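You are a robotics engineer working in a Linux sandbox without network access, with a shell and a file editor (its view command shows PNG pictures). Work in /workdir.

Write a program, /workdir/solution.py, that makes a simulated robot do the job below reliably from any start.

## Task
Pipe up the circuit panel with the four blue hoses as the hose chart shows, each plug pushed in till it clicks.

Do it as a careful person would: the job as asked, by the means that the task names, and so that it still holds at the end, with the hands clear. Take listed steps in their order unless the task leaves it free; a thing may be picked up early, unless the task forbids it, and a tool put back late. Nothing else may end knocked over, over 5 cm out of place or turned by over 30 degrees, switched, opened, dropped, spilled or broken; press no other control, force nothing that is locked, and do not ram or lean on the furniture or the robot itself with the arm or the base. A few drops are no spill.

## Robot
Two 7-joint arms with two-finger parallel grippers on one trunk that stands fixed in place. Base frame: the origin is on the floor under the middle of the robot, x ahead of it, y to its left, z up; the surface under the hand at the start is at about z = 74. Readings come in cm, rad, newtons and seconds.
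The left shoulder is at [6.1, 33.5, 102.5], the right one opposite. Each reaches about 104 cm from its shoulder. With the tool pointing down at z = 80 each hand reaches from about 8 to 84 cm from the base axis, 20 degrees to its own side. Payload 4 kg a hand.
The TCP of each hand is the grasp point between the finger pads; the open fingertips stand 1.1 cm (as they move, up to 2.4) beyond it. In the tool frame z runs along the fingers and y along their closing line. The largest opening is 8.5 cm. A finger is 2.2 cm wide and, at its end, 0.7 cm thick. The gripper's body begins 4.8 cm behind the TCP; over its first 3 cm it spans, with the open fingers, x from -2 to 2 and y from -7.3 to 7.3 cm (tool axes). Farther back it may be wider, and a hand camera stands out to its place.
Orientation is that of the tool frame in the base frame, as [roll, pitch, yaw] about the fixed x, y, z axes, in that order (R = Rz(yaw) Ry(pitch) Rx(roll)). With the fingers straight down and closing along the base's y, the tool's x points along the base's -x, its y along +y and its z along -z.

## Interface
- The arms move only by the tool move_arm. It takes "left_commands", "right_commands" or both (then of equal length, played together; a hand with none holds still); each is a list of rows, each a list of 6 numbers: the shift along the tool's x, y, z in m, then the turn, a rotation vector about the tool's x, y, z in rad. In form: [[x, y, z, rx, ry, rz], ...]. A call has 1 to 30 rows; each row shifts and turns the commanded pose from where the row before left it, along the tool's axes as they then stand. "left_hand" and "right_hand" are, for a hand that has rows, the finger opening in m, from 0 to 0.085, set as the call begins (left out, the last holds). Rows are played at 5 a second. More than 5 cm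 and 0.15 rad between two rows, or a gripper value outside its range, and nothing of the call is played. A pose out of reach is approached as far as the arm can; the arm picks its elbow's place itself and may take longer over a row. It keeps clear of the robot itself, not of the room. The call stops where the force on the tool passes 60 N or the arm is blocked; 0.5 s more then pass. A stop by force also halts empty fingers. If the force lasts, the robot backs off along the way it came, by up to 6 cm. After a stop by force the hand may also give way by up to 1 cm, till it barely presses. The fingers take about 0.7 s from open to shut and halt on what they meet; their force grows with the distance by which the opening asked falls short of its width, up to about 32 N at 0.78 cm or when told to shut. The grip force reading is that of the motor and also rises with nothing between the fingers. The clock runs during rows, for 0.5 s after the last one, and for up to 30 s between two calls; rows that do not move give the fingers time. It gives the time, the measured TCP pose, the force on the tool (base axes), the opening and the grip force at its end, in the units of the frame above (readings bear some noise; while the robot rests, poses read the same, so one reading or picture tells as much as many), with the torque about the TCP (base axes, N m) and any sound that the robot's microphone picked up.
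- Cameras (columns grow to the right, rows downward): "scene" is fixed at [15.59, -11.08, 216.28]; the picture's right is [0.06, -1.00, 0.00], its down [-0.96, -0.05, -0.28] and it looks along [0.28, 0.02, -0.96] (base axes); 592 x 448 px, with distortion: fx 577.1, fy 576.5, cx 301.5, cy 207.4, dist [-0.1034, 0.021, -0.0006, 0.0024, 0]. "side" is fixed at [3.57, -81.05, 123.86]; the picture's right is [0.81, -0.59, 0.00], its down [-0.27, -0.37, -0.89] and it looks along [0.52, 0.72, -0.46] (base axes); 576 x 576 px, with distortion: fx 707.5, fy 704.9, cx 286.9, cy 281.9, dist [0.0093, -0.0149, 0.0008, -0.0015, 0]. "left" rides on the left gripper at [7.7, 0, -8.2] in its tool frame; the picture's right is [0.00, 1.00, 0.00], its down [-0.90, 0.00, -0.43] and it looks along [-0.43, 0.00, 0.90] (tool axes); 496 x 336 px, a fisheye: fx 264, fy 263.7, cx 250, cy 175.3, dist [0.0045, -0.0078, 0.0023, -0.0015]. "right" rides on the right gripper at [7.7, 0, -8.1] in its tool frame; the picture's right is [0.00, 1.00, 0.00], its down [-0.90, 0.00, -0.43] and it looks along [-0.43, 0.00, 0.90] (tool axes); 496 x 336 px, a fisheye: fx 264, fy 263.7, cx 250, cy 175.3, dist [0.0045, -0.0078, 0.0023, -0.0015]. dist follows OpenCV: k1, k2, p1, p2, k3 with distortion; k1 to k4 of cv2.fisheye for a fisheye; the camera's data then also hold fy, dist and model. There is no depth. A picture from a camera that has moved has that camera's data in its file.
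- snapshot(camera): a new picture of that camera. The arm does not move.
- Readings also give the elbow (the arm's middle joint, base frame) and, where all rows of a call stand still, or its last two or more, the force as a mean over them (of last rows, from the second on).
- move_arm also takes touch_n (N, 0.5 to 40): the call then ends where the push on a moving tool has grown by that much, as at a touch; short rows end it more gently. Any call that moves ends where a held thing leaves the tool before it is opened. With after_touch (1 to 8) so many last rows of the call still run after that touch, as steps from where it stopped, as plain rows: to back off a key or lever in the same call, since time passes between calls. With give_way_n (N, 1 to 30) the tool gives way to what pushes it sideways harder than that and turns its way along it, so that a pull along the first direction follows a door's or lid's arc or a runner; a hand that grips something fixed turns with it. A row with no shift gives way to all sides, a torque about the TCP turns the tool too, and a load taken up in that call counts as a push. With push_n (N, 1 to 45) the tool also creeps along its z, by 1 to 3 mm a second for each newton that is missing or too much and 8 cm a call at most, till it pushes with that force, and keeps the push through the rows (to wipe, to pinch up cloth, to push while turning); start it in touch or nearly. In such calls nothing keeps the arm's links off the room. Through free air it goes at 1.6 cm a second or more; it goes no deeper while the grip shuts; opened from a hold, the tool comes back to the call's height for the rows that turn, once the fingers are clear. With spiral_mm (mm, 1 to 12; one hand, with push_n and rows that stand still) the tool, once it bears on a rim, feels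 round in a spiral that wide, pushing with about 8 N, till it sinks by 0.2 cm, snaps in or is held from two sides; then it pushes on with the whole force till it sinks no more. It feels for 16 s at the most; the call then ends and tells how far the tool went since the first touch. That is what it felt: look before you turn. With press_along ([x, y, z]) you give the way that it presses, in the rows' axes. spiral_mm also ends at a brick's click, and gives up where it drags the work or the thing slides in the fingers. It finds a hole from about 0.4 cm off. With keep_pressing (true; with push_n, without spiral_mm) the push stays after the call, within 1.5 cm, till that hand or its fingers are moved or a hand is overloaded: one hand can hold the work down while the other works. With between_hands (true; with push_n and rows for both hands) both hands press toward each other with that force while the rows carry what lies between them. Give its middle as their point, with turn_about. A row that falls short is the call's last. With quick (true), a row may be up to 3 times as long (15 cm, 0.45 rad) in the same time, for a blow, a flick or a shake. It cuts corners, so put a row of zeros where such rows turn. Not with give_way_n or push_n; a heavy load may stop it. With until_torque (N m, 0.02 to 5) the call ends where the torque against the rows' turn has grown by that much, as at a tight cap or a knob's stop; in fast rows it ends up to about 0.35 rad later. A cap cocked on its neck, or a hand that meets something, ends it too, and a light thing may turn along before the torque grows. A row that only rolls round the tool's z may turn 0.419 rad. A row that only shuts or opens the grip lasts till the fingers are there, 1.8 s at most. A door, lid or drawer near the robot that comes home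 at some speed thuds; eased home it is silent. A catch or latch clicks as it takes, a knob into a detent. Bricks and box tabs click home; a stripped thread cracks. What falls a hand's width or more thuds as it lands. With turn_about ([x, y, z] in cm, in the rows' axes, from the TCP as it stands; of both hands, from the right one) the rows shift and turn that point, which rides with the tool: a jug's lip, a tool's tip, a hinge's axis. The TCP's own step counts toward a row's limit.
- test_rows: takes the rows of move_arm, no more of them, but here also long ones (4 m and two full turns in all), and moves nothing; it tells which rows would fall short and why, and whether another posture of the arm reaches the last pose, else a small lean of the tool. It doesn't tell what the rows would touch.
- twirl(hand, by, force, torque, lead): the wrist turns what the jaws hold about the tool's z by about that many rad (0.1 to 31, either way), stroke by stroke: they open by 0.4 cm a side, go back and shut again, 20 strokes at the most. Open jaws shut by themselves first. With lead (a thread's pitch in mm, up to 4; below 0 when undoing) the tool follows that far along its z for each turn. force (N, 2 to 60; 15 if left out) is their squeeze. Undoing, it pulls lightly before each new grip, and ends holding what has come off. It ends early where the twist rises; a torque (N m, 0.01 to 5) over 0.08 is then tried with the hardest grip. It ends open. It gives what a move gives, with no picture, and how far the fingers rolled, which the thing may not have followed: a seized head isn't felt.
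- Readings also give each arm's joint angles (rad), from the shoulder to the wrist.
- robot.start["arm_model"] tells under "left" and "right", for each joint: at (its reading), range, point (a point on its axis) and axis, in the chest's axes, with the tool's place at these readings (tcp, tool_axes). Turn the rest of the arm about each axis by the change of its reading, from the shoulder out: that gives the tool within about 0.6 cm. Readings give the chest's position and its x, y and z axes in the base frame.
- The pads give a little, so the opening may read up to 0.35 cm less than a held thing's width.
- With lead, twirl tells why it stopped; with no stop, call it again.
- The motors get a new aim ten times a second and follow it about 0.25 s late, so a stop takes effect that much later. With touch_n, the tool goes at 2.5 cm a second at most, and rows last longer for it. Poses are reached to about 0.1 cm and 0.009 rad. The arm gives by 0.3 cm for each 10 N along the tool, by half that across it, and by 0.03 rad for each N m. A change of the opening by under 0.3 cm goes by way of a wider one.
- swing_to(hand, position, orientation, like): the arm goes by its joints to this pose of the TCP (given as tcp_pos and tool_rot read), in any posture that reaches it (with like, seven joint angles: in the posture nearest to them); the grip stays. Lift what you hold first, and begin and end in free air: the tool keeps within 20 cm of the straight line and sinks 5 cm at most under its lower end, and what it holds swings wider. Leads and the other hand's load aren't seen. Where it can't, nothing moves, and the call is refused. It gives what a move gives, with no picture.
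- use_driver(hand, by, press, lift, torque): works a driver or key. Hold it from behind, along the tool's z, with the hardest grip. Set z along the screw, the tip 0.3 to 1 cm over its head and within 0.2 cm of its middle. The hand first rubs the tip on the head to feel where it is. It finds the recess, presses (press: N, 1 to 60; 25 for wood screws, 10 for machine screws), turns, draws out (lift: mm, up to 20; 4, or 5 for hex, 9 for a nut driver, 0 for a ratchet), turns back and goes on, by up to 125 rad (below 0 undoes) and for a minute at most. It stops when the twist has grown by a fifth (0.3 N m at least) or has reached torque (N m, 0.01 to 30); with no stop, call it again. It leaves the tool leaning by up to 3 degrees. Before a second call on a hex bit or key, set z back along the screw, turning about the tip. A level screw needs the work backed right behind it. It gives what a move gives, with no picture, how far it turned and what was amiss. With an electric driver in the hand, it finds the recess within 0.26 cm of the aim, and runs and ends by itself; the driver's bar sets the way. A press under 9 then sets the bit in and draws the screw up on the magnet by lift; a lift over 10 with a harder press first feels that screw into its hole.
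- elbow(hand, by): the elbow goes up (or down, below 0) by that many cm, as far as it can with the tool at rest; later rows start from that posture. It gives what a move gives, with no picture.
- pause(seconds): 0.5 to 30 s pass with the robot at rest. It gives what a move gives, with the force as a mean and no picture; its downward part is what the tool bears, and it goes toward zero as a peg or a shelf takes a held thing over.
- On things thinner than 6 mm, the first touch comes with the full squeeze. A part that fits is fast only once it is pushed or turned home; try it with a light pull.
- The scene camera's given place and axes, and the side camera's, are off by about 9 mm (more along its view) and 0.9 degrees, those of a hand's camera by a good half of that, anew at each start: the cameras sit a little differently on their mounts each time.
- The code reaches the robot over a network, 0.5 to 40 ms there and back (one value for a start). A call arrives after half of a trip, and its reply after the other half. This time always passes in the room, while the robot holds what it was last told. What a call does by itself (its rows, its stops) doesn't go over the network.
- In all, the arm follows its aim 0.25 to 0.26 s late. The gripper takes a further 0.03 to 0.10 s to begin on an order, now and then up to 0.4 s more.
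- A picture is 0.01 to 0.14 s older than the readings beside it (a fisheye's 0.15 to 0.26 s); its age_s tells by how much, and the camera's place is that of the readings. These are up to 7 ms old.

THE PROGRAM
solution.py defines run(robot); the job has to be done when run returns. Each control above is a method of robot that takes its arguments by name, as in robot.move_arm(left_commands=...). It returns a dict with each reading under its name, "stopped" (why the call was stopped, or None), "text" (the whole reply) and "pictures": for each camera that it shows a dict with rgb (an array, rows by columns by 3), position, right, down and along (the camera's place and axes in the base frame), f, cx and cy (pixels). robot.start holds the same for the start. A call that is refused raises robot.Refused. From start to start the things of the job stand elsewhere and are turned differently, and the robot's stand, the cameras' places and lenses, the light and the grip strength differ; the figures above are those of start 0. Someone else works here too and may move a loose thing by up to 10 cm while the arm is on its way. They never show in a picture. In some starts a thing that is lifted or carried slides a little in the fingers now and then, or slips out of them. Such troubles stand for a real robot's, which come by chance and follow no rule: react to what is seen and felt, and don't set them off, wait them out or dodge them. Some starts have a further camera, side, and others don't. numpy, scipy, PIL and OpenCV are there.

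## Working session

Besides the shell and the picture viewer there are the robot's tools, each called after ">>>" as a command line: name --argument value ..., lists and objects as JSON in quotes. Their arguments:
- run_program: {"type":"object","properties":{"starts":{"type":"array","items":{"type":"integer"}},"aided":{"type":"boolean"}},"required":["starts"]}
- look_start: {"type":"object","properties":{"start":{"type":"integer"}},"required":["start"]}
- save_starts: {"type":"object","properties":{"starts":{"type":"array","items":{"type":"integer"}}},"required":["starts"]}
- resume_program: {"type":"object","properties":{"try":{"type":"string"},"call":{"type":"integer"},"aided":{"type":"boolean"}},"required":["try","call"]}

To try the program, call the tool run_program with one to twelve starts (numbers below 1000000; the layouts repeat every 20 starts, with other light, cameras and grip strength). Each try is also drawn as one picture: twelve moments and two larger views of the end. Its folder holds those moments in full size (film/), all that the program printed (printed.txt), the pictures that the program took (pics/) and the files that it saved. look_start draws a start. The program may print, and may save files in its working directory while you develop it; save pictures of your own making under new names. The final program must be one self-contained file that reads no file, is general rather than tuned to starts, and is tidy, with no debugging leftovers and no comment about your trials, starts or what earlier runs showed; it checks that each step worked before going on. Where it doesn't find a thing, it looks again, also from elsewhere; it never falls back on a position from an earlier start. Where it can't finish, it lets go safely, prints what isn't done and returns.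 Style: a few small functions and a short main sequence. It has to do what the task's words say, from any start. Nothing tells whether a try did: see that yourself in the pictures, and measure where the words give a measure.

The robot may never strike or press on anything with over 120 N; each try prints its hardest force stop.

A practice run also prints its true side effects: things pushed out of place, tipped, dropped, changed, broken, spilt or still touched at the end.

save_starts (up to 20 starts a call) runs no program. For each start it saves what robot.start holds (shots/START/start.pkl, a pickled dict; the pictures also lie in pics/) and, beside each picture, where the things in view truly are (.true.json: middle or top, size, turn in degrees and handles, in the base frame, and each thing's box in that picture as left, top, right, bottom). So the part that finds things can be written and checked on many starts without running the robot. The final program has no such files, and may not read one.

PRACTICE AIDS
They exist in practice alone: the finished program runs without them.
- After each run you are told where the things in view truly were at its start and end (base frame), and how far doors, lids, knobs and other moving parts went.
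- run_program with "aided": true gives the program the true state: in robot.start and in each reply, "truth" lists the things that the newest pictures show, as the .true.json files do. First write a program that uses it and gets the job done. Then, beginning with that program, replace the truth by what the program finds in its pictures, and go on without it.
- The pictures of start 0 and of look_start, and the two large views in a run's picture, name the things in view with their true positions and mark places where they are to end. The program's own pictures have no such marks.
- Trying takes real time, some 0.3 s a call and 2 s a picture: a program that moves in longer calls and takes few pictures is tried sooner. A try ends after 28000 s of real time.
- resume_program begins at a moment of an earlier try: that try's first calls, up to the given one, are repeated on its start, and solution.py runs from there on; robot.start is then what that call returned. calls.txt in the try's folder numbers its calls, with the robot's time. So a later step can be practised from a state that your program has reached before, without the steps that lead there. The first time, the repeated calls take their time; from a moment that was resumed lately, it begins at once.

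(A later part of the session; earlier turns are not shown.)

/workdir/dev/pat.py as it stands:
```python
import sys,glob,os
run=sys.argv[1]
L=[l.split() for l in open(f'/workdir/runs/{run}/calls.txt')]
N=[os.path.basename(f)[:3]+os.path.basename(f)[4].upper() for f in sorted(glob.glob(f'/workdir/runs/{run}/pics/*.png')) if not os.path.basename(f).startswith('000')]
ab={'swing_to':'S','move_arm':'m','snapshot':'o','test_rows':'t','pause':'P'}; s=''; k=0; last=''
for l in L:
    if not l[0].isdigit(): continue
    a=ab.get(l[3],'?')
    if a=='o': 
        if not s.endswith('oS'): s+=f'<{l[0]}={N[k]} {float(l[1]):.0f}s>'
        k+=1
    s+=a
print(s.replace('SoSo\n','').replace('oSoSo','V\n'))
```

>>> run_program --starts '[112,93,140,141,142,143,144,145,146,147,148,149]'

```text
start 112: the program ran to its end; ended at 790 s after 262 calls; force stops 0; side effects: none; picture: runs/044_start112/film.png
truly, at the start (base frame, cm): air hose middle [48.1, 58.0, 74.3]; hose plug middle [35.3, 54.7, 74.6], turned -65.0 degrees; hose plug middle [37.3, 50.4, 74.6], turned -65.0 degrees; air hose middle [41.1, 36.8, 74.3]; hose plug middle [30.6, 35.3, 74.6], turned -103.0 degrees; hose plug middle [29.4, 30.6, 74.6], turned -103.0 degrees; air hose middle [61.0, -22.9, 74.3]; hose plug middle [49.5, -16.5, 74.6], turned -108.0 degrees; hose plug middle [48.0, -21.1, 74.6], turned -108.0 degrees; air hose middle [50.9, -27.3, 74.3]; hose plug middle [37.4, -27.0, 74.6], turned -60.0 degrees; hose plug middle [39.9, -31.2, 74.6], turned -60.0 degrees
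truly, at the end (base frame, cm): air hose middle [45.0, 30.1, 85.3]; hose plug middle [52.8, 28.5, 81.4], turned -13.0 degrees; hose plug middle [42.1, 18.3, 81.1], turned -52.0 degrees; air hose middle [46.7, 8.3, 81.7]; hose plug middle [42.1, 13.2, 81.0], turned 164.0 degrees; hose plug middle [53.1, 16.5, 82.1], turned -35.0 degrees; air hose middle [49.9, 6.2, 82.3]; hose plug middle [42.1, 0.2, 80.4], turned -113.0 degrees; hose plug middle [42.1, 8.2, 81.0], turned -83.0 degrees; air hose middle [53.1, -0.8, 81.0]; hose plug middle [42.0, -5.8, 80.5], turned 78.0 degrees; hose plug middle [53.1, 3.5, 82.0], turned -18.0 degrees; orange t-shirt middle [50.2, -65.9, 78.0]
B to IN is done.
FRONT to OUT is done.
REAR to A is done.
AIR to P is done.

start 93: the program ran to its end; ended at 777 s after 263 calls; force stops 0; side effects: none; picture: runs/044_start93/film.png
truly, at the start (base frame, cm): air hose middle [42.9, 51.4, 74.3]; hose plug middle [29.7, 51.9, 74.6], turned -82.0 degrees; hose plug middle [30.4, 47.1, 74.6], turned -82.0 degrees; air hose middle [36.0, 37.6, 74.3]; hose plug middle [24.1, 35.4, 74.6], turned -84.0 degrees; hose plug middle [24.6, 30.6, 74.6], turned -84.0 degrees; air hose middle [49.5, -15.2, 74.3]; hose plug middle [36.2, -12.8, 74.6], turned -78.0 degrees; hose plug middle [37.2, -17.5, 74.6], turned -78.0 degrees; air hose middle [45.8, -28.9, 74.3]; hose plug middle [34.9, -21.6, 74.6], turned -113.0 degrees; hose plug middle [33.0, -26.0, 74.6], turned -113.0 degrees; hose chart middle [71.3, 4.6, 87.3], turned -105.0 degrees; light switch rocker middle [88.6, 52.0, 114.3], turned to 7.0 degrees (shut -7.0, open 7.0)
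truly, at the end (base frame, cm): air hose middle [42.1, 25.0, 81.9]; hose plug middle [37.1, 18.1, 81.0], turned 157.0 degrees; hose plug middle [47.8, 28.5, 81.4], turned -25.0 degrees; air hose middle [39.5, 11.6, 83.1]; hose plug middle [48.1, 16.4, 82.0], turned -19.0 degrees; hose plug middle [37.1, 13.2, 81.0], turned -157.0 degrees; air hose middle [41.2, 9.0, 80.6]; hose plug middle [37.1, 0.2, 80.4], turned -154.0 degrees; hose plug middle [37.1, 8.3, 81.1], turned 12.0 degrees; air hose middle [47.7, -5.1, 81.7]; hose plug middle [37.1, -5.8, 80.4], turned -113.0 degrees; hose plug middle [48.1, 3.5, 82.0], turned -142.0 degrees; orange t-shirt middle [45.2, -65.9, 78.0]; shirt basket middle [45.0, -65.5, 76.5], turned -90.0 degrees
truly, parts that move: light switch rocker turns from -7 (shut) to 7 (open) degrees: 7 at the start, 7 to 7 on the way, 7 at the end
B to IN is done.
FRONT to OUT is done.
REAR to A is done.
AIR to P is done.

start 140: the program ran to its end; ended at 795 s after 300 calls; force stops 0; side effects: none; picture: runs/044_start140/film.png
truly, at the start (base frame, cm): air hose middle [53.7, 35.9, 74.3]; hose plug middle [40.6, 34.7, 74.6], turned -74.0 degrees; hose plug middle [41.9, 30.0, 74.6], turned -74.0 degrees; air hose middle [50.2, 23.9, 74.3]; hose plug middle [37.1, 23.1, 74.6], turned -76.0 degrees; hose plug middle [38.3, 18.5, 74.6], turned -76.0 degrees; air hose middle [61.3, -35.7, 74.3]; hose plug middle [48.2, -36.5, 74.6], turned -76.0 degrees; hose plug middle [49.4, -41.1, 74.6], turned -76.0 degrees; air hose middle [48.2, -42.4, 74.3]; hose plug middle [35.2, -40.8, 74.6], turned -50.0 degrees; hose plug middle [38.2, -44.5, 74.6], turned -50.0 degrees; hose chart middle [83.8, -10.6,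 87.3], turned -81.0 degrees
truly, at the end (base frame, cm): air hose middle [58.1, -1.5, 85.0]; hose plug middle [47.1, -1.8, 81.0], turned -75.0 degrees; hose plug middle [57.8, 8.5, 81.4], turned -38.0 degrees; air hose middle [50.1, -6.5, 83.4]; hose plug middle [58.1, -3.5, 82.0], turned -55.0 degrees; hose plug middle [47.1, -6.8, 81.0], turned -143.0 degrees; air hose middle [54.9, -16.1, 81.3]; hose plug middle [47.1, -11.8, 81.0], turned -116.0 degrees; hose plug middle [47.1, -19.8, 80.4], turned 38.0 degrees; air hose middle [46.7, -17.7, 84.1]; hose plug middle [58.1, -16.5, 82.0], turned -147.0 degrees; hose plug middle [47.1, -25.8, 80.4], turned 130.0 degrees
B to IN is done.
REAR to A is done.
AIR to P is done.
FRONT to OUT is done.

start 141: the program ran to its end; ended at 895 s after 308 calls; force stops 0; side effects: none; picture: runs/044_start141/film.png
truly, at the start (base frame, cm): air hose middle [54.1, 24.2, 74.4]; hose plug middle [44.8, 33.6, 74.7], turned -124.0 degrees; hose plug middle [42.0, 29.2, 74.7], turned -119.0 degrees; air hose middle [45.7, 28.4, 74.7]; hose plug middle [33.5, 26.4, 74.6], turned 95.0 degrees; hose plug middle [34.4, 21.8, 74.6], turned 120.0 degrees; air hose middle [41.5, -37.9, 74.3]; hose plug middle [30.3, -30.7, 74.6], turned -113.0 degrees; hose plug middle [28.8, -35.4, 74.6], turned -113.0 degrees; air hose middle [54.0, -41.9, 74.4]; hose plug middle [41.4, -46.1, 74.7], turned -66.0 degrees; hose plug middle [44.1, -50.3, 74.6], turned -59.0 degrees; hose chart middle [77.4, -16.8, 87.3], turned -106.0 degrees
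truly, at the end (base frame, cm): air hose middle [51.8, -4.5, 81.2]; hose plug middle [53.1, -3.5, 82.0], turned -80.0 degrees; hose plug middle [42.1, -6.8, 81.0], turned -22.0 degrees; air hose middle [49.4, -0.7, 81.9]; hose plug middle [52.8, 8.5, 81.4], turned -150.0 degrees; hose plug middle [42.1, -1.8, 81.0], turned 37.0 degrees; air hose middle [49.5, -17.3, 82.6]; hose plug middle [42.1, -19.8, 80.4], turned -170.0 degrees; hose plug middle [42.1, -11.8, 81.0], turned -131.0 degrees; air hose middle [52.3, -25.7, 82.7]; hose plug middle [42.1, -25.8, 80.4], turned -126.0 degrees; hose plug middle [53.1, -16.4, 82.1], turned -172.0 degrees
truly, parts that move: light switch rocker turns from -7 (shut) to 7 (open) degrees: 7 at the start, 7 to 7 on the way, 7 at the end
FRONT to OUT is done.
B to IN is done.
REAR to A is done.
AIR to P is done.

start 142: the program ran to its end; ended at 730 s after 261 calls; force stops 0; side effects: none; picture: runs/044_start142/film.png
truly, at the start (base frame, cm): air hose middle [54.8, 42.3, 74.3]; hose plug middle [42.5, 46.9, 74.6], turned -100.0 degrees; hose plug middle [41.7, 42.2, 74.6], turned -100.0 degrees; air hose middle [34.2, 28.5, 74.3]; hose plug middle [27.5, 24.2, 74.6], turned -116.0 degrees; hose plug middle [25.5, 19.9, 74.6], turned -116.0 degrees; air hose middle [52.4, -35.2, 74.3]; hose plug middle [42.6, -26.5, 74.7], turned -121.0 degrees; hose plug middle [40.1, -30.6, 74.6], turned -121.0 degrees; air hose middle [36.4, -23.5, 74.9]; hose plug middle [23.8, -23.8, 74.6], turned -79.0 degrees; hose plug middle [24.7, -28.5, 74.6], turned -79.0 degrees; hose chart middle [72.8, -1.4, 87.3], turned -102.0 degrees; light switch rocker middle [88.6, 42.0, 114.3], turned to 7.0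 degrees (shut -7.0, open 7.0)
truly, at the end (base frame, cm): air hose middle [41.2, 14.1, 81.7]; hose plug middle [37.1, 8.2, 81.0], turned 114.0 degrees; hose plug middle [47.8, 18.5, 81.4], turned -17.0 degrees; air hose middle [45.4, 8.3, 79.2]; hose plug middle [37.1, 3.2, 81.0], turned 161.0 degrees; hose plug middle [48.1, 6.5, 82.0], turned 172.0 degrees; air hose middle [47.8, -15.0, 81.8]; hose plug middle [37.1, -15.8, 80.4], turned -110.0 degrees; hose plug middle [48.1, -6.5, 82.0], turned -156.0 degrees; air hose middle [32.0, -9.1, 80.4]; hose plug middle [37.1, -9.7, 80.5], turned 175.0 degrees; hose plug middle [37.2, -1.8, 81.1], turned 128.0 degrees; orange t-shirt middle [45.2, -75.9, 78.0]
truly, parts that move: light switch rocker turns from -7 (shut) to 7 (open) degrees: 7 at the start, 7 to 7 on the way, 7 at the end
FRONT to OUT is done.
B to IN is done.
REAR to A is done.
AIR to P is done.

start 143: the program ran to its end; ended at 745 s after 260 calls; force stops 0; side effects: none; picture: runs/044_start143/film.png
truly, at the start (base frame, cm): air hose middle [56.2, 31.4, 74.3]; hose plug middle [45.4, 38.8, 74.6], turned -114.0 degrees; hose plug middle [43.4, 34.4, 74.6], turned -113.0 degrees; air hose middle [42.8, 21.5, 74.3]; hose plug middle [31.1, 23.2, 74.6], turned -107.0 degrees; hose plug middle [29.7, 18.6, 74.6], turned -107.0 degrees; air hose middle [46.6, -28.0, 74.3]; hose plug middle [33.2, -27.3, 74.6], turned -74.0 degrees; hose plug middle [34.4, -31.9, 74.6], turned -74.0 degrees; air hose middle [45.2, -45.3, 74.3]; hose plug middle [32.9, -40.6, 74.6], turned -100.0 degrees; hose plug middle [32.1, -45.4, 74.6], turned -100.0 degrees
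truly, at the end (base frame, cm): air hose middle [47.7, 10.6, 81.0]; hose plug middle [42.1, 3.2, 81.0], turned 117.0 degrees; hose plug middle [52.8, 13.5, 81.4], turned -24.0 degrees; air hose middle [40.6, -0.5, 82.1]; hose plug middle [42.1, -1.8, 81.0], turned 118.0 degrees; hose plug middle [53.1, 1.5, 82.0], turned -54.0 degrees; air hose middle [45.5, -9.5, 80.2]; hose plug middle [42.1, -6.8, 81.0], turned -21.0 degrees; hose plug middle [42.1, -14.8, 80.4], turned -136.0 degrees; air hose middle [52.9, -19.8, 81.5]; hose plug middle [53.1, -11.5, 82.0], turned -134.0 degrees; hose plug middle [42.1, -20.8, 80.4], turned 52.0 degrees
FRONT to OUT is done.
B to IN is done.
REAR to A is done.
AIR to P is done.

start 144: the program ran to its end; ended at 820 s after 276 calls; force stops 0; side effects: none; picture: runs/044_start144/film.png
truly, at the start (base frame, cm): air hose middle [49.4, 43.9, 74.3]; hose plug middle [36.5, 46.6, 74.6], turned -91.0 degrees; hose plug middle [36.4, 41.8, 74.6], turned -91.0 degrees; air hose middle [50.7, 32.6, 74.3]; hose plug middle [38.2, 36.5, 74.6], turned -97.0 degrees; hose plug middle [37.6, 31.7, 74.6], turned -97.0 degrees; air hose middle [49.6, -24.5, 74.3]; hose plug middle [36.7, -27.9, 74.6], turned -58.0 degrees; hose plug middle [39.2, -32.0, 74.7], turned -58.0 degrees; air hose middle [35.8, -32.9, 74.3]; hose plug middle [25.3, -24.4, 74.6], turned -98.0 degrees; hose plug middle [24.6, -29.1, 74.6], turned -98.0 degrees; light switch rocker middle [88.5, 42.0, 114.3], turned to 7.0 degrees (shut -7.0, open 7.0)
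truly, at the end (base frame, cm): air hose middle [40.7, 18.2, 85.8]; hose plug middle [47.8, 18.5, 81.4], turned -30.0 degrees; hose plug middle [37.1, 8.2, 81.0], turned -113.0 degrees; air hose middle [44.9, 9.2, 81.3]; hose plug middle [37.1, 3.2, 81.0], turned 158.0 degrees; hose plug middle [48.1, 6.5, 82.0], turned -45.0 degrees; air hose middle [40.6, -11.5, 81.0]; hose plug middle [37.1, -1.8, 81.0], turned 38.0 degrees; hose plug middle [37.1, -9.8, 80.4], turned -156.0 degrees; air hose middle [41.6, -12.0, 83.5]; hose plug middle [37.1, -15.8, 80.4], turned 18.0 degrees; hose plug middle [48.2, -6.5, 82.1], turned -114.0 degrees; orange t-shirt middle [45.2, -75.9, 78.0]
truly, parts that move: light switch rocker turns from -7 (shut) to 7 (open) degrees: 7 at the start, 7 to 7 on the way, 7 at the end
FRONT to OUT is done.
B to IN is done.
REAR to A is done.
AIR to P is done.

start 145: the program ran to its end; ended at 1182 s after 397 calls; force stops 0; side effects: none; picture: runs/044_start145/film.png
truly, at the start (base frame, cm): air hose middle [39.0, 39.3, 74.3]; hose plug middle [28.1, 46.7, 74.6], turned -114.0 degrees; hose plug middle [26.2, 42.3, 74.6], turned -114.0 degrees; air hose middle [32.4, 27.5, 74.3]; hose plug middle [24.1, 19.8, 74.6], turned -62.0 degrees; hose plug middle [26.4, 15.5, 74.6], turned -62.0 degrees; air hose middle [53.6, -24.8, 74.3]; hose plug middle [40.6, -26.4, 74.6], turned -72.0 degrees; hose plug middle [42.0, -30.9, 74.6], turned -72.0 degrees; air hose middle [45.1, -36.0, 74.3]; hose plug middle [32.1, -34.3, 74.6], turned -87.0 degrees; hose plug middle [32.4, -39.1, 74.6], turned -87.0 degrees; hose chart middle [71.6, -3.8, 87.3], turned -72.0 degrees
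truly, at the end (base frame, cm): air hose middle [45.2, 11.4, 83.7]; hose plug middle [48.1, 6.5, 82.0], turned -44.0 degrees; hose plug middle [37.1, 3.2, 81.0], turned -67.0 degrees; air hose middle [46.8, 15.8, 82.6]; hose plug middle [37.1, 8.2, 81.1], turned 163.0 degrees; hose plug middle [47.8, 18.5, 81.4], turned -143.0 degrees; air hose middle [34.3, -10.2, 80.6]; hose plug middle [37.1, -9.8, 80.4], turned -23.0 degrees; hose plug middle [37.1, -1.8, 81.0], turned -122.0 degrees; air hose middle [47.6, -15.2, 81.9]; hose plug middle [37.1, -15.8, 80.4], turned -113.0 degrees; hose plug middle [48.1, -6.5, 82.0], turned -155.0 degrees; orange t-shirt middle [45.2, -75.9, 78.0]
truly, parts that move: light switch rocker turns from -7 (shut) to 7 (open) degrees: 7 at the start, 7 to 7 on the way, 7 at the end
REAR to A is done.
AIR to P is done.
FRONT to OUT is done.
B to IN is done.

start 146: the program ran to its end; ended at 746 s after 258 calls; force stops 0; side effects: none; picture: runs/044_start146/film.png
truly, at the start (base frame, cm): air hose middle [55.3, 45.4, 74.3]; hose plug middle [42.2, 46.4, 74.6], turned -84.0 degrees; hose plug middle [42.7, 41.6, 74.6], turned -84.0 degrees; air hose middle [54.0, 29.4, 74.3]; hose plug middle [41.7, 32.2, 74.6], turned -101.0 degrees; hose plug middle [40.7, 27.5, 74.6], turned -101.0 degrees; air hose middle [47.2, -34.7, 74.3]; hose plug middle [37.5, -25.8, 74.6], turned -122.0 degrees; hose plug middle [35.0, -29.8, 74.6], turned -122.0 degrees; air hose middle [44.4, -47.8, 74.3]; hose plug middle [34.0, -39.8, 74.6], turned -117.0 degrees; hose plug middle [31.9, -44.1, 74.6], turned -117.0 degrees; hose chart middle [68.6, -6.0, 87.3], turned -82.0 degrees
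truly, at the end (base frame, cm): air hose middle [48.6, 10.3, 82.9]; hose plug middle [47.8, 18.5, 81.4], turned -31.0 degrees; hose plug middle [37.1, 8.2, 81.0], turned -23.0 degrees; air hose middle [44.0, 11.5, 81.8]; hose plug middle [48.1, 6.5, 82.0], turned -65.0 degrees; hose plug middle [37.1, 3.3, 81.1], turned -25.0 degrees; air hose middle [40.4, -4.4, 80.2]; hose plug middle [37.1, -1.8, 81.0], turned -50.0 degrees; hose plug middle [37.1, -9.8, 80.4], turned -142.0 degrees; air hose middle [38.6, -12.0, 82.0]; hose plug middle [37.1, -15.8, 80.4], turned -32.0 degrees; hose plug middle [48.1, -6.5, 82.0], turned -154.0 degrees; orange t-shirt middle [45.2, -75.9, 78.0]
truly, parts that move: light switch rocker turns from -7 (shut) to 7 (open) degrees: 7 at the start, 7 to 7 on the way, 7 at the end
REAR to A is done.
AIR to P is done.
B to IN is done.
FRONT to OUT is done.

start 147: the program ran to its end; ended at 802 s after 277 calls; force stops 0; side effects: none; picture: runs/044_start147/film.png
truly, at the start (base frame, cm): air hose middle [51.9, 41.6, 74.3]; hose plug middle [38.9, 42.9, 74.6], turned -85.0 degrees; hose plug middle [39.3, 38.1, 74.6], turned -85.0 degrees; air hose middle [57.3, 31.5, 74.3]; hose plug middle [44.9, 35.8, 74.6], turned -99.0 degrees; hose plug middle [44.2, 31.1, 74.6], turned -98.0 degrees; air hose middle [52.1, -24.8, 74.3]; hose plug middle [38.8, -24.1, 74.6], turned -78.0 degrees; hose plug middle [39.8, -28.8, 74.7], turned -78.0 degrees; air hose middle [41.6, -30.9, 74.3]; hose plug middle [29.0, -27.3, 74.6], turned -54.0 degrees; hose plug middle [31.9, -31.2, 74.6], turned -53.0 degrees; hose chart middle [72.3, -7.2, 87.3], turned -83.0 degrees
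truly, at the end (base frame, cm): air hose middle [46.0, 13.9, 81.7]; hose plug middle [42.1, 8.2, 81.0], turned 112.0 degrees; hose plug middle [52.8, 18.5, 81.4], turned -10.0 degrees; air hose middle [51.3, 9.3, 81.7]; hose plug middle [42.1, 3.2, 81.0], turned 157.0 degrees; hose plug middle [53.1, 6.5, 82.0], turned -60.0 degrees; air hose middle [52.3, -15.1, 81.3]; hose plug middle [42.1, -15.8, 80.4], turned -81.0 degrees; hose plug middle [53.1, -6.5, 82.0], turned -113.0 degrees; air hose middle [37.6, -5.2, 79.8]; hose plug middle [42.1, -1.8, 81.0], turned -6.0 degrees; hose plug middle [42.1, -9.8, 80.4], turned -117.0 degrees
truly, parts that move: light switch rocker turns from -7 (shut) to 7 (open) degrees: 7 at the start, 7 to 7 on the way, 7 at the end
B to IN is done.
REAR to A is done.
AIR to P is done.
FRONT to OUT is done.

start 148: the program ran to its end; ended at 754 s after 258 calls; force stops 0; side effects: none; picture: runs/044_start148/film.png
truly, at the start (base frame, cm): air hose middle [52.1, 49.9, 74.3]; hose plug middle [39.0, 48.9, 74.6], turned -75.0 degrees; hose plug middle [40.2, 44.3, 74.6], turned -75.0 degrees; air hose middle [49.0, 38.9, 74.3]; hose plug middle [35.9, 37.9, 74.6], turned -75.0 degrees; hose plug middle [37.1, 33.3, 74.6], turned -75.0 degrees; air hose middle [54.9, -23.2, 74.3]; hose plug middle [42.0, -20.4, 74.6], turned -88.0 degrees; hose plug middle [42.1, -25.2, 74.6], turned -88.0 degrees; air hose middle [41.1, -32.4, 74.3]; hose plug middle [28.3, -29.1, 74.6], turned -94.0 degrees; hose plug middle [28.0, -33.9, 74.6], turned -94.0 degrees; hose chart middle [67.1, -0.6, 87.3], turned -101.0 degrees
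truly, at the end (base frame, cm): air hose middle [39.5, 19.3, 81.1]; hose plug middle [47.8, 23.5, 81.4], turned -31.0 degrees; hose plug middle [37.1, 13.2, 81.0], turned -67.0 degrees; air hose middle [37.3, 10.3, 81.6]; hose plug middle [48.1, 11.5, 82.0], turned -29.0 degrees; hose plug middle [37.1, 8.2, 81.0], turned -158.0 degrees; air hose middle [40.3, 3.3, 80.3]; hose plug middle [37.1, -4.8, 80.4], turned -113.0 degrees; hose plug middle [37.1, 3.2, 81.0], turned 30.0 degrees; air hose middle [44.4, -3.0, 82.2]; hose plug middle [37.1, -10.8, 80.4], turned 158.0 degrees; hose plug middle [48.1, -1.5, 82.0], turned -31.0 degrees; orange t-shirt middle [45.2, -70.9, 78.0]
FRONT to OUT is done.
B to IN is done.
REAR to A is done.
AIR to P is done.

start 149: the program ran to its end; ended at 824 s after 276 calls; force stops 0; side effects: none; picture: runs/044_start149/film.png
truly, at the start (base frame, cm): air hose middle [49.3, 50.2, 74.3]; hose plug middle [37.0, 55.4, 74.6], turned -106.0 degrees; hose plug middle [36.7, 52.0, 74.7], turned -109.0 degrees; air hose middle [47.1, 46.6, 74.3]; hose plug middle [34.1, 45.6, 74.6], turned -74.0 degrees; hose plug middle [35.0, 41.6, 74.6], turned -79.0 degrees; air hose middle [53.3, -25.0, 74.3]; hose plug middle [43.4, -16.4, 74.6], turned -120.0 degrees; hose plug middle [41.0, -20.5, 74.6], turned -120.0 degrees; air hose middle [42.7, -13.5, 75.2]; hose plug middle [30.4, -17.9, 74.6], turned -56.0 degrees; hose plug middle [33.1, -21.9, 74.6], turned -56.0 degrees
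truly, at the end (base frame, cm): air hose middle [48.4, 28.4, 81.2]; hose plug middle [42.1, 18.2, 81.0], turned 172.0 degrees; hose plug middle [52.8, 28.5, 81.4], turned -48.0 degrees; air hose middle [49.2, 17.5, 81.6]; hose plug middle [42.1, 13.2, 81.0], turned 125.0 degrees; hose plug middle [53.1, 16.5, 82.0], turned -48.0 degrees; air hose middle [46.6, 0.7, 82.7]; hose plug middle [42.1, -5.8, 80.4], turned -157.0 degrees; hose plug middle [53.1, 3.5, 82.0], turned 14.0 degrees; air hose middle [49.5, 7.0, 83.4]; hose plug middle [42.1, 0.2, 80.4], turned -170.0 degrees; hose plug middle [42.1, 8.2, 81.0], turned -88.0 degrees; orange t-shirt middle [50.2, -65.9, 78.0]
B to IN is done.
FRONT to OUT is done.
AIR to P is done.
REAR to A is done.
```

```bash
cd /workdir && cmp solution.py final_v11.py && echo SAME && wc -l solution.py && ls runs | grep 044 && echo ---- && cat runs/044_start145/printed.txt | head -50 && echo ---- && for s in 140 141 142 143 144 146 147 148 149 112 93; do echo "== $s"; head -5 runs/044_start$s/printed.txt; done; python dev/pat.py 044_start145 | head -80
```

```text
SAME
1403 solution.py
044_start112
044_start140
044_start141
044_start142
044_start143
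044_start144
044_start145
044_start146
044_start147
044_start148
044_start149
044_start93
----
REAR to A is done.
AIR to P is done.
FRONT to OUT is done.
B to IN is done.
----
== 140
B to IN is done.
REAR to A is done.
AIR to P is done.
FRONT to OUT is done.
== 141
FRONT to OUT is done.
B to IN is done.
REAR to A is done.
AIR to P is done.
== 142
FRONT to OUT is done.
B to IN is done.
REAR to A is done.
AIR to P is done.
== 143
FRONT to OUT is done.
B to IN is done.
REAR to A is done.
AIR to P is done.
== 144
FRONT to OUT is done.
B to IN is done.
REAR to A is done.
AIR to P is done.
== 146
REAR to A is done.
AIR to P is done.
B to IN is done.
FRONT to OUT is done.
== 147
B to IN is done.
REAR to A is done.
AIR to P is done.
FRONT to OUT is done.
== 148
FRONT to OUT is done.
B to IN is done.
REAR to A is done.
AIR to P is done.
== 149
B to IN is done.
FRONT to OUT is done.
AIR to P is done.
REAR to A is done.
== 112
B to IN is done.
FRONT to OUT is done.
REAR to A is done.
AIR to P is done.
== 93
B to IN is done.
FRONT to OUT is done.
REAR to A is done.
AIR to P is done.
SS<3=004L 9s>V
SoSoSS<14=019R 34s>V
SV
mS<27=036R 65s>V
Stm<35=046R 87s>ommmmmStPmm<46=061R 126s>otmmmmmmmmS<57=075R 159s>V
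Stm<65=085R 183s>ommmmmm<72=093R 197s>otmmmmmmmmS<83=106R 228s>V
Stm<91=116R 250s>ommmmmStPmm<102=128R 289s>otmmmm<108=135R 310s>otmmmmmmmmmmmmmS<124=153R 350s>V
Stm<132=162R 374s>ommmmmm<139=170R 388s>otmmmmmmmSmS<151=183L 424s>V
Stm<159=192L 445s>ommmmmmmmS<169=203L 462s>V
Stm<177=212L 487s>ommmmmStPmm<188=224L 518s>otmmmmmmmmS<199=236L 549s>V
Stm<207=245L 574s>ommmmmm<214=252L 587s>otmmmmmmmmS<225=264L 620s>V
StmmmmmmmmmmmS<244=285L 690s>V
Stm<252=293L 715s>ommmmmStPmm<263=305L 754s>otmmmmmmmmS<274=317L 799s>V
StmmmmmmmmmmS<292=337L 875s>V
Stm<300=346L 919s>ommmmmmmmmS<311=357L 959s>V
Stm<319=366L 988s>ommmmmm<326=373L 1001s>otmmmmmmmmmmmmmmmmm<345=393L 1026s>otmmmmmmmmmmmtmmmmmS<365=414L 1087s>V
Stm<373=422L 1111s>ommmmmm<380=429L 1124s>otmmmmmmmmS<391=441L 1161s>V
SS
```

View /workdir/runs/044_start145/film.png

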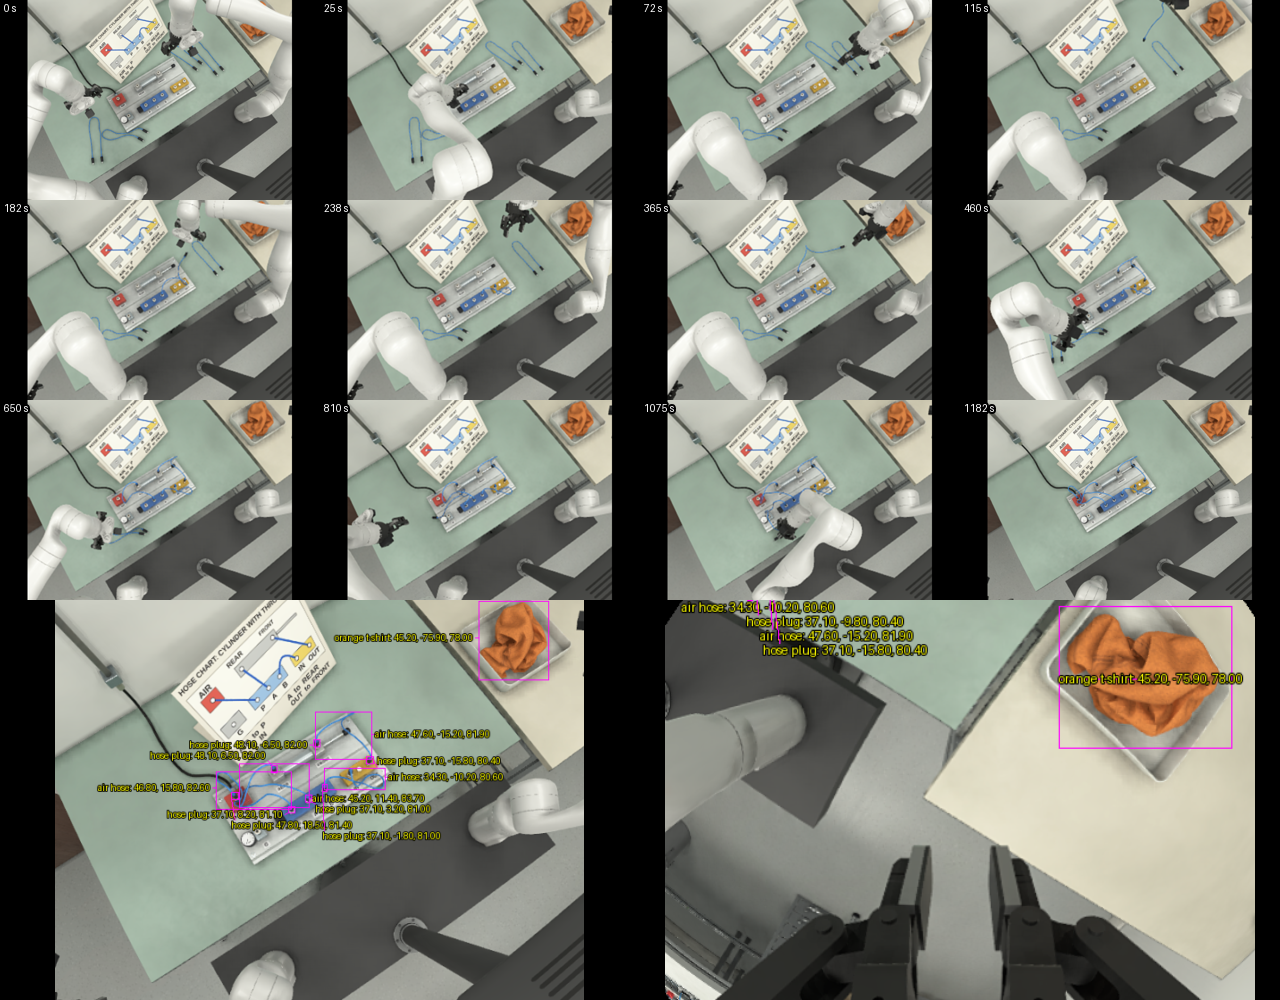

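```bash
cd /workdir && ls runs/044_start145 && head -20 runs/044_start145/calls.txt && cat dev/pat.py && for d in runs/044_start*; do echo "$d thud=$(grep -ci thud $d/calls.txt) click=$(grep -ci click $d/calls.txt) left=$(grep -ciE 'leaves|left the|slip' $d/calls.txt)"; done
```

```text
calls.txt
film
film.png
pics
printed.txt
solution.py
1 6.7 s swing_to
2 8.6 s swing_to
3 8.7 s snapshot
4 11.9 s swing_to
5 11.9 s snapshot
6 14.9 s swing_to
7 15.0 s snapshot
8 18.7 s swing_to
9 18.7 s snapshot
10 24.8 s swing_to
11 24.8 s snapshot
12 29.4 s swing_to
13 34.3 s swing_to
14 34.4 s snapshot
15 37.9 s swing_to
16 38.0 s snapshot
17 41.4 s swing_to
18 41.4 s snapshot
19 45.5 s swing_to
20 45.6 s snapshot
import sys,glob,os
run=sys.argv[1]
L=[l.split() for l in open(f'/workdir/runs/{run}/calls.txt')]
N=[os.path.basename(f)[:3]+os.path.basename(f)[4].upper() for f in sorted(glob.glob(f'/workdir/runs/{run}/pics/*.png')) if not os.path.basename(f).startswith('000')]
ab={'swing_to':'S','move_arm':'m','snapshot':'o','test_rows':'t','pause':'P'}; s=''; k=0; last=''
for l in L:
    if not l[0].isdigit(): continue
    a=ab.get(l[3],'?')
    if a=='o': 
        if not s.endswith('oS'): s+=f'<{l[0]}={N[k]} {float(l[1]):.0f}s>'
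        k+=1
    s+=a
print(s.replace('SoSo\n','').replace('oSoSo','V\n'))
runs/044_start112 thud=0 click=0 left=0
runs/044_start140 thud=0 click=0 left=0
runs/044_start141 thud=0 click=0 left=0
runs/044_start142 thud=0 click=0 left=0
runs/044_start143 thud=0 click=0 left=0
runs/044_start144 thud=0 click=0 left=0
runs/044_start145 thud=0 click=0 left=0
runs/044_start146 thud=0 click=0 left=0
runs/044_start147 thud=0 click=0 left=0
runs/044_start148 thud=0 click=0 left=0
runs/044_start149 thud=0 click=0 left=0
runs/044_start93 thud=0 click=0 left=0
```

```bash
cd /workdir && sed -n 160,172p runs/044_start145/calls.txt | cut -c1-260; echo ...; sed -n 228,246p runs/044_start145/calls.txt | cut -c1-260; echo ...; sed -n 276,372p runs/044_start145/calls.txt | cut -c1-220; grep -n "^def " solution.py | sed -n 1,200p
```

```text
160 448.6 s move_arm
161 450.1 s move_arm
162 451.1 s move_arm
163 452.6 s move_arm
164 454.7 s move_arm
165 455.9 s move_arm
166 458.2 s move_arm
167 459.6 s move_arm
168 462.5 s swing_to
169 462.5 s snapshot
170 471.8 s swing_to
171 471.8 s snapshot
172 475.9 s swing_to
...
228 632.4 s swing_to
229 632.5 s snapshot
230 649.6 s swing_to
231 649.7 s test_rows
232 651.0 s move_arm
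233 655.0 s move_arm
234 656.6 s move_arm
235 657.5 s move_arm
236 658.5 s move_arm
237 674.3 s move_arm
238 680.3 s move_arm
239 682.0 s move_arm
240 683.1 s move_arm
241 685.5 s move_arm
242 686.8 s move_arm
243 689.4 s swing_to
244 689.5 s snapshot
245 700.0 s swing_to
246 700.0 s snapshot
...
276 804.1 s snapshot
277 810.2 s swing_to
278 810.3 s snapshot
279 835.0 s swing_to
280 835.0 s test_rows
281 836.3 s move_arm
282 840.4 s move_arm
283 841.7 s move_arm
284 842.6 s move_arm
285 843.6 s move_arm
286 864.6 s move_arm
287 866.1 s move_arm
288 867.2 s move_arm
289 869.6 s move_arm
290 870.9 s move_arm
291 875.4 s swing_to
292 875.4 s snapshot
293 885.4 s swing_to
294 885.4 s snapshot
295 890.8 s swing_to
296 890.9 s snapshot
297 917.5 s swing_to
298 917.5 s test_rows
299 918.8 s move_arm
300 918.9 s snapshot
301 923.1 s move_arm
302 924.5 s move_arm
303 925.4 s move_arm
304 926.4 s move_arm
305 947.8 s move_arm
306 949.1 s move_arm
307 950.3 s move_arm
308 952.6 s move_arm
309 953.8 s move_arm
310 959.3 s swing_to
311 959.3 s snapshot
312 968.9 s swing_to
313 969.0 s snapshot
314 974.5 s swing_to
315 974.5 s snapshot
316 986.8 s swing_to
317 986.8 s test_rows
318 988.2 s move_arm
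319 988.2 s snapshot
320 992.1 s move_arm
321 993.5 s move_arm
322 994.4 s move_arm
323 995.4 s move_arm
324 999.9 s move_arm
325 1001.3 s move_arm
326 1001.3 s snapshot
327 1001.4 s test_rows
328 1003.1 s move_arm
329 1009.6 s move_arm
330 1011.3 s move_arm
331 1012.2 s move_arm
332 1013.4 s move_arm
333 1014.5 s move_arm
334 1015.8 s move_arm
335 1016.7 s move_arm
336 1017.6 s move_arm
337 1018.6 s move_arm
338 1019.9 s move_arm
339 1020.9 s move_arm
340 1021.8 s move_arm
341 1022.8 s move_arm
342 1024.1 s move_arm
343 1025.2 s move_arm
344 1026.2 s move_arm
345 1026.2 s snapshot
346 1026.3 s test_rows
347 1028.0 s move_arm
348 1028.7 s move_arm
349 1029.7 s move_arm
350 1030.7 s move_arm
351 1032.8 s move_arm
352 1035.0 s move_arm
353 1049.0 s move_arm
354 1050.8 s move_arm
355 1051.7 s move_arm
356 1053.2 s move_arm
357 1054.4 s move_arm
358 1055.2 s test_rows
359 1075.0 s move_arm
360 1076.6 s move_arm
361 1077.8 s move_arm
362 1080.1 s move_arm
363 1081.3 s move_arm
364 1087.1 s swing_to
365 1087.1 s snapshot
366 1095.7 s swing_to
367 1095.7 s snapshot
368 1099.4 s swing_to
369 1099.4 s snapshot
370 1109.6 s swing_to
371 1109.6 s test_rows
372 1111.0 s move_arm
28:def check(good, trouble):
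35:def unit(v):
39:def turn(axis, degrees):
43:def tool_axes(yaw, lean):
48:def heading(degrees):
52:def bearing(v):
56:def wrapped(degrees):
60:def grid(*axes):
64:def chroma(rgb, floor=8):
191:def finger_boxes(width):
200:def box_points(box, spacing):
206:def between(poses, step, angle):
217:def rows_through(poses, step, angle):
300:def block_colours(rgb):
307:def panel_roughly(views):
325:def on_panel(panel, points):
329:def part_points(panel, name):
334:def ground(panel, points, margin=0.0):
344:def sight_bore(view, port, reach):
360:def fit_panel(panel, views, mounts):
389:def on_chart(chart, points):
398:def find_chart(view, panel):
414:def charted_pairs(view, chart):
437:def tip_way(plug):
442:def plug_likeness(views, plugs):
465:def fit_plug(views, panel, plug, spread):
479:def find_plugs(views, panel):
504:def follow_hose(evidence, panel, plug, steps=HALF_STEPS):
526:def best_of_each(cells, scores, count):
534:def join_halves(one, other):
545:def hose_evidence(view, panel, known=()):
554:def pair_off(evidence, panel, plugs, anchors, expected):
571:def whole_course(evidence, panel, plug):
577:def pair_leftovers(evidence, panel, plugs, anchors):
590:def best_matching(gains, ends):
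700:def backed(pose, back, up):
705:def approach_path(grip, plug):
712:def leaving_path(pose, back):
716:def carry_path(grip, start, goal, anchor):
725:def lifting_path(grip, plug, over):
730:def laying_path(grip, spot, goal, twist):
738:def poses_of(move):
746:def path_costs(hand, poses, swing):
760:def best_moves(obstacles, moves, count=5, swing=True):
775:def best_of(plans):
779:def seat(panel, port, yaw=0):
784:def seats_and_costs(obstacles, grip, port, hose_way):
791:def free_spots(obstacles, anchor, reaches, scatter):
808:def hose_handles(obstacles, course):
821:def swing_to_any(hand, poses):
829:def park(hand):
834:def look_from(hand, panel, eye, target, yaws=(0, 180)):
969:def holds_plug(hand):
973:def holds_hose(hand):
977:def begin(job, moves):
987:def take(job, move, end):
1007:def carry(hand, path):
1011:def true_grip(hand, grip):
1034:def wipe_port(hand, pose):
1042:def seating_pose(hand, obstacles, grip, goal):
1052:def clicked(hand):
1056:def in_bore(hand):
1062:def push_anew(hand, pose):
1072:def push_home(hand, grip, pose):
1082:def plug_in(job, move, port):
1101:def hook_on(hand):
1108:def shedding_paths(hand, foot):
1121:def withdraw(hand, obstacles):
1139:def let_go(hand, width=OPENING):
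1145:def lower_and_let_go(hand):
1150:def put_down(move):
1166:def easy_grips(obstacles, plug):
1172:def plan_lifting(hand, obstacles, plug, course, count=5):
1182:def plan_second_plug(job, obstacles, plug, first, count=5):
1194:def judge_spots(spots, plan):
1200:def plan_laying(job, hand, grip, pair):
1214:def landings(spot, distance, anchor, tethered):
1225:def lay_out_spots(job, obstacles, end):
1234:def plan_lay_out(job, end):
1249:def plan_replugging(job, port, course):
1257:def plan_putting_back(job, hand):
1269:def end_of(move, ends):
1275:def plug_first_end(job, pair, ends, lifts):
1290:def plug_second_end(job, end, moves):
1297:def replug(job, port):
1309:def lay_out(job, ends):
1318:def free_hand(job, hand):
1335:def advance(job, pair):
1355:def open_pair(job):
1363:def connect_all(job):
1383:def report(job):
1391:def run(robot):
```

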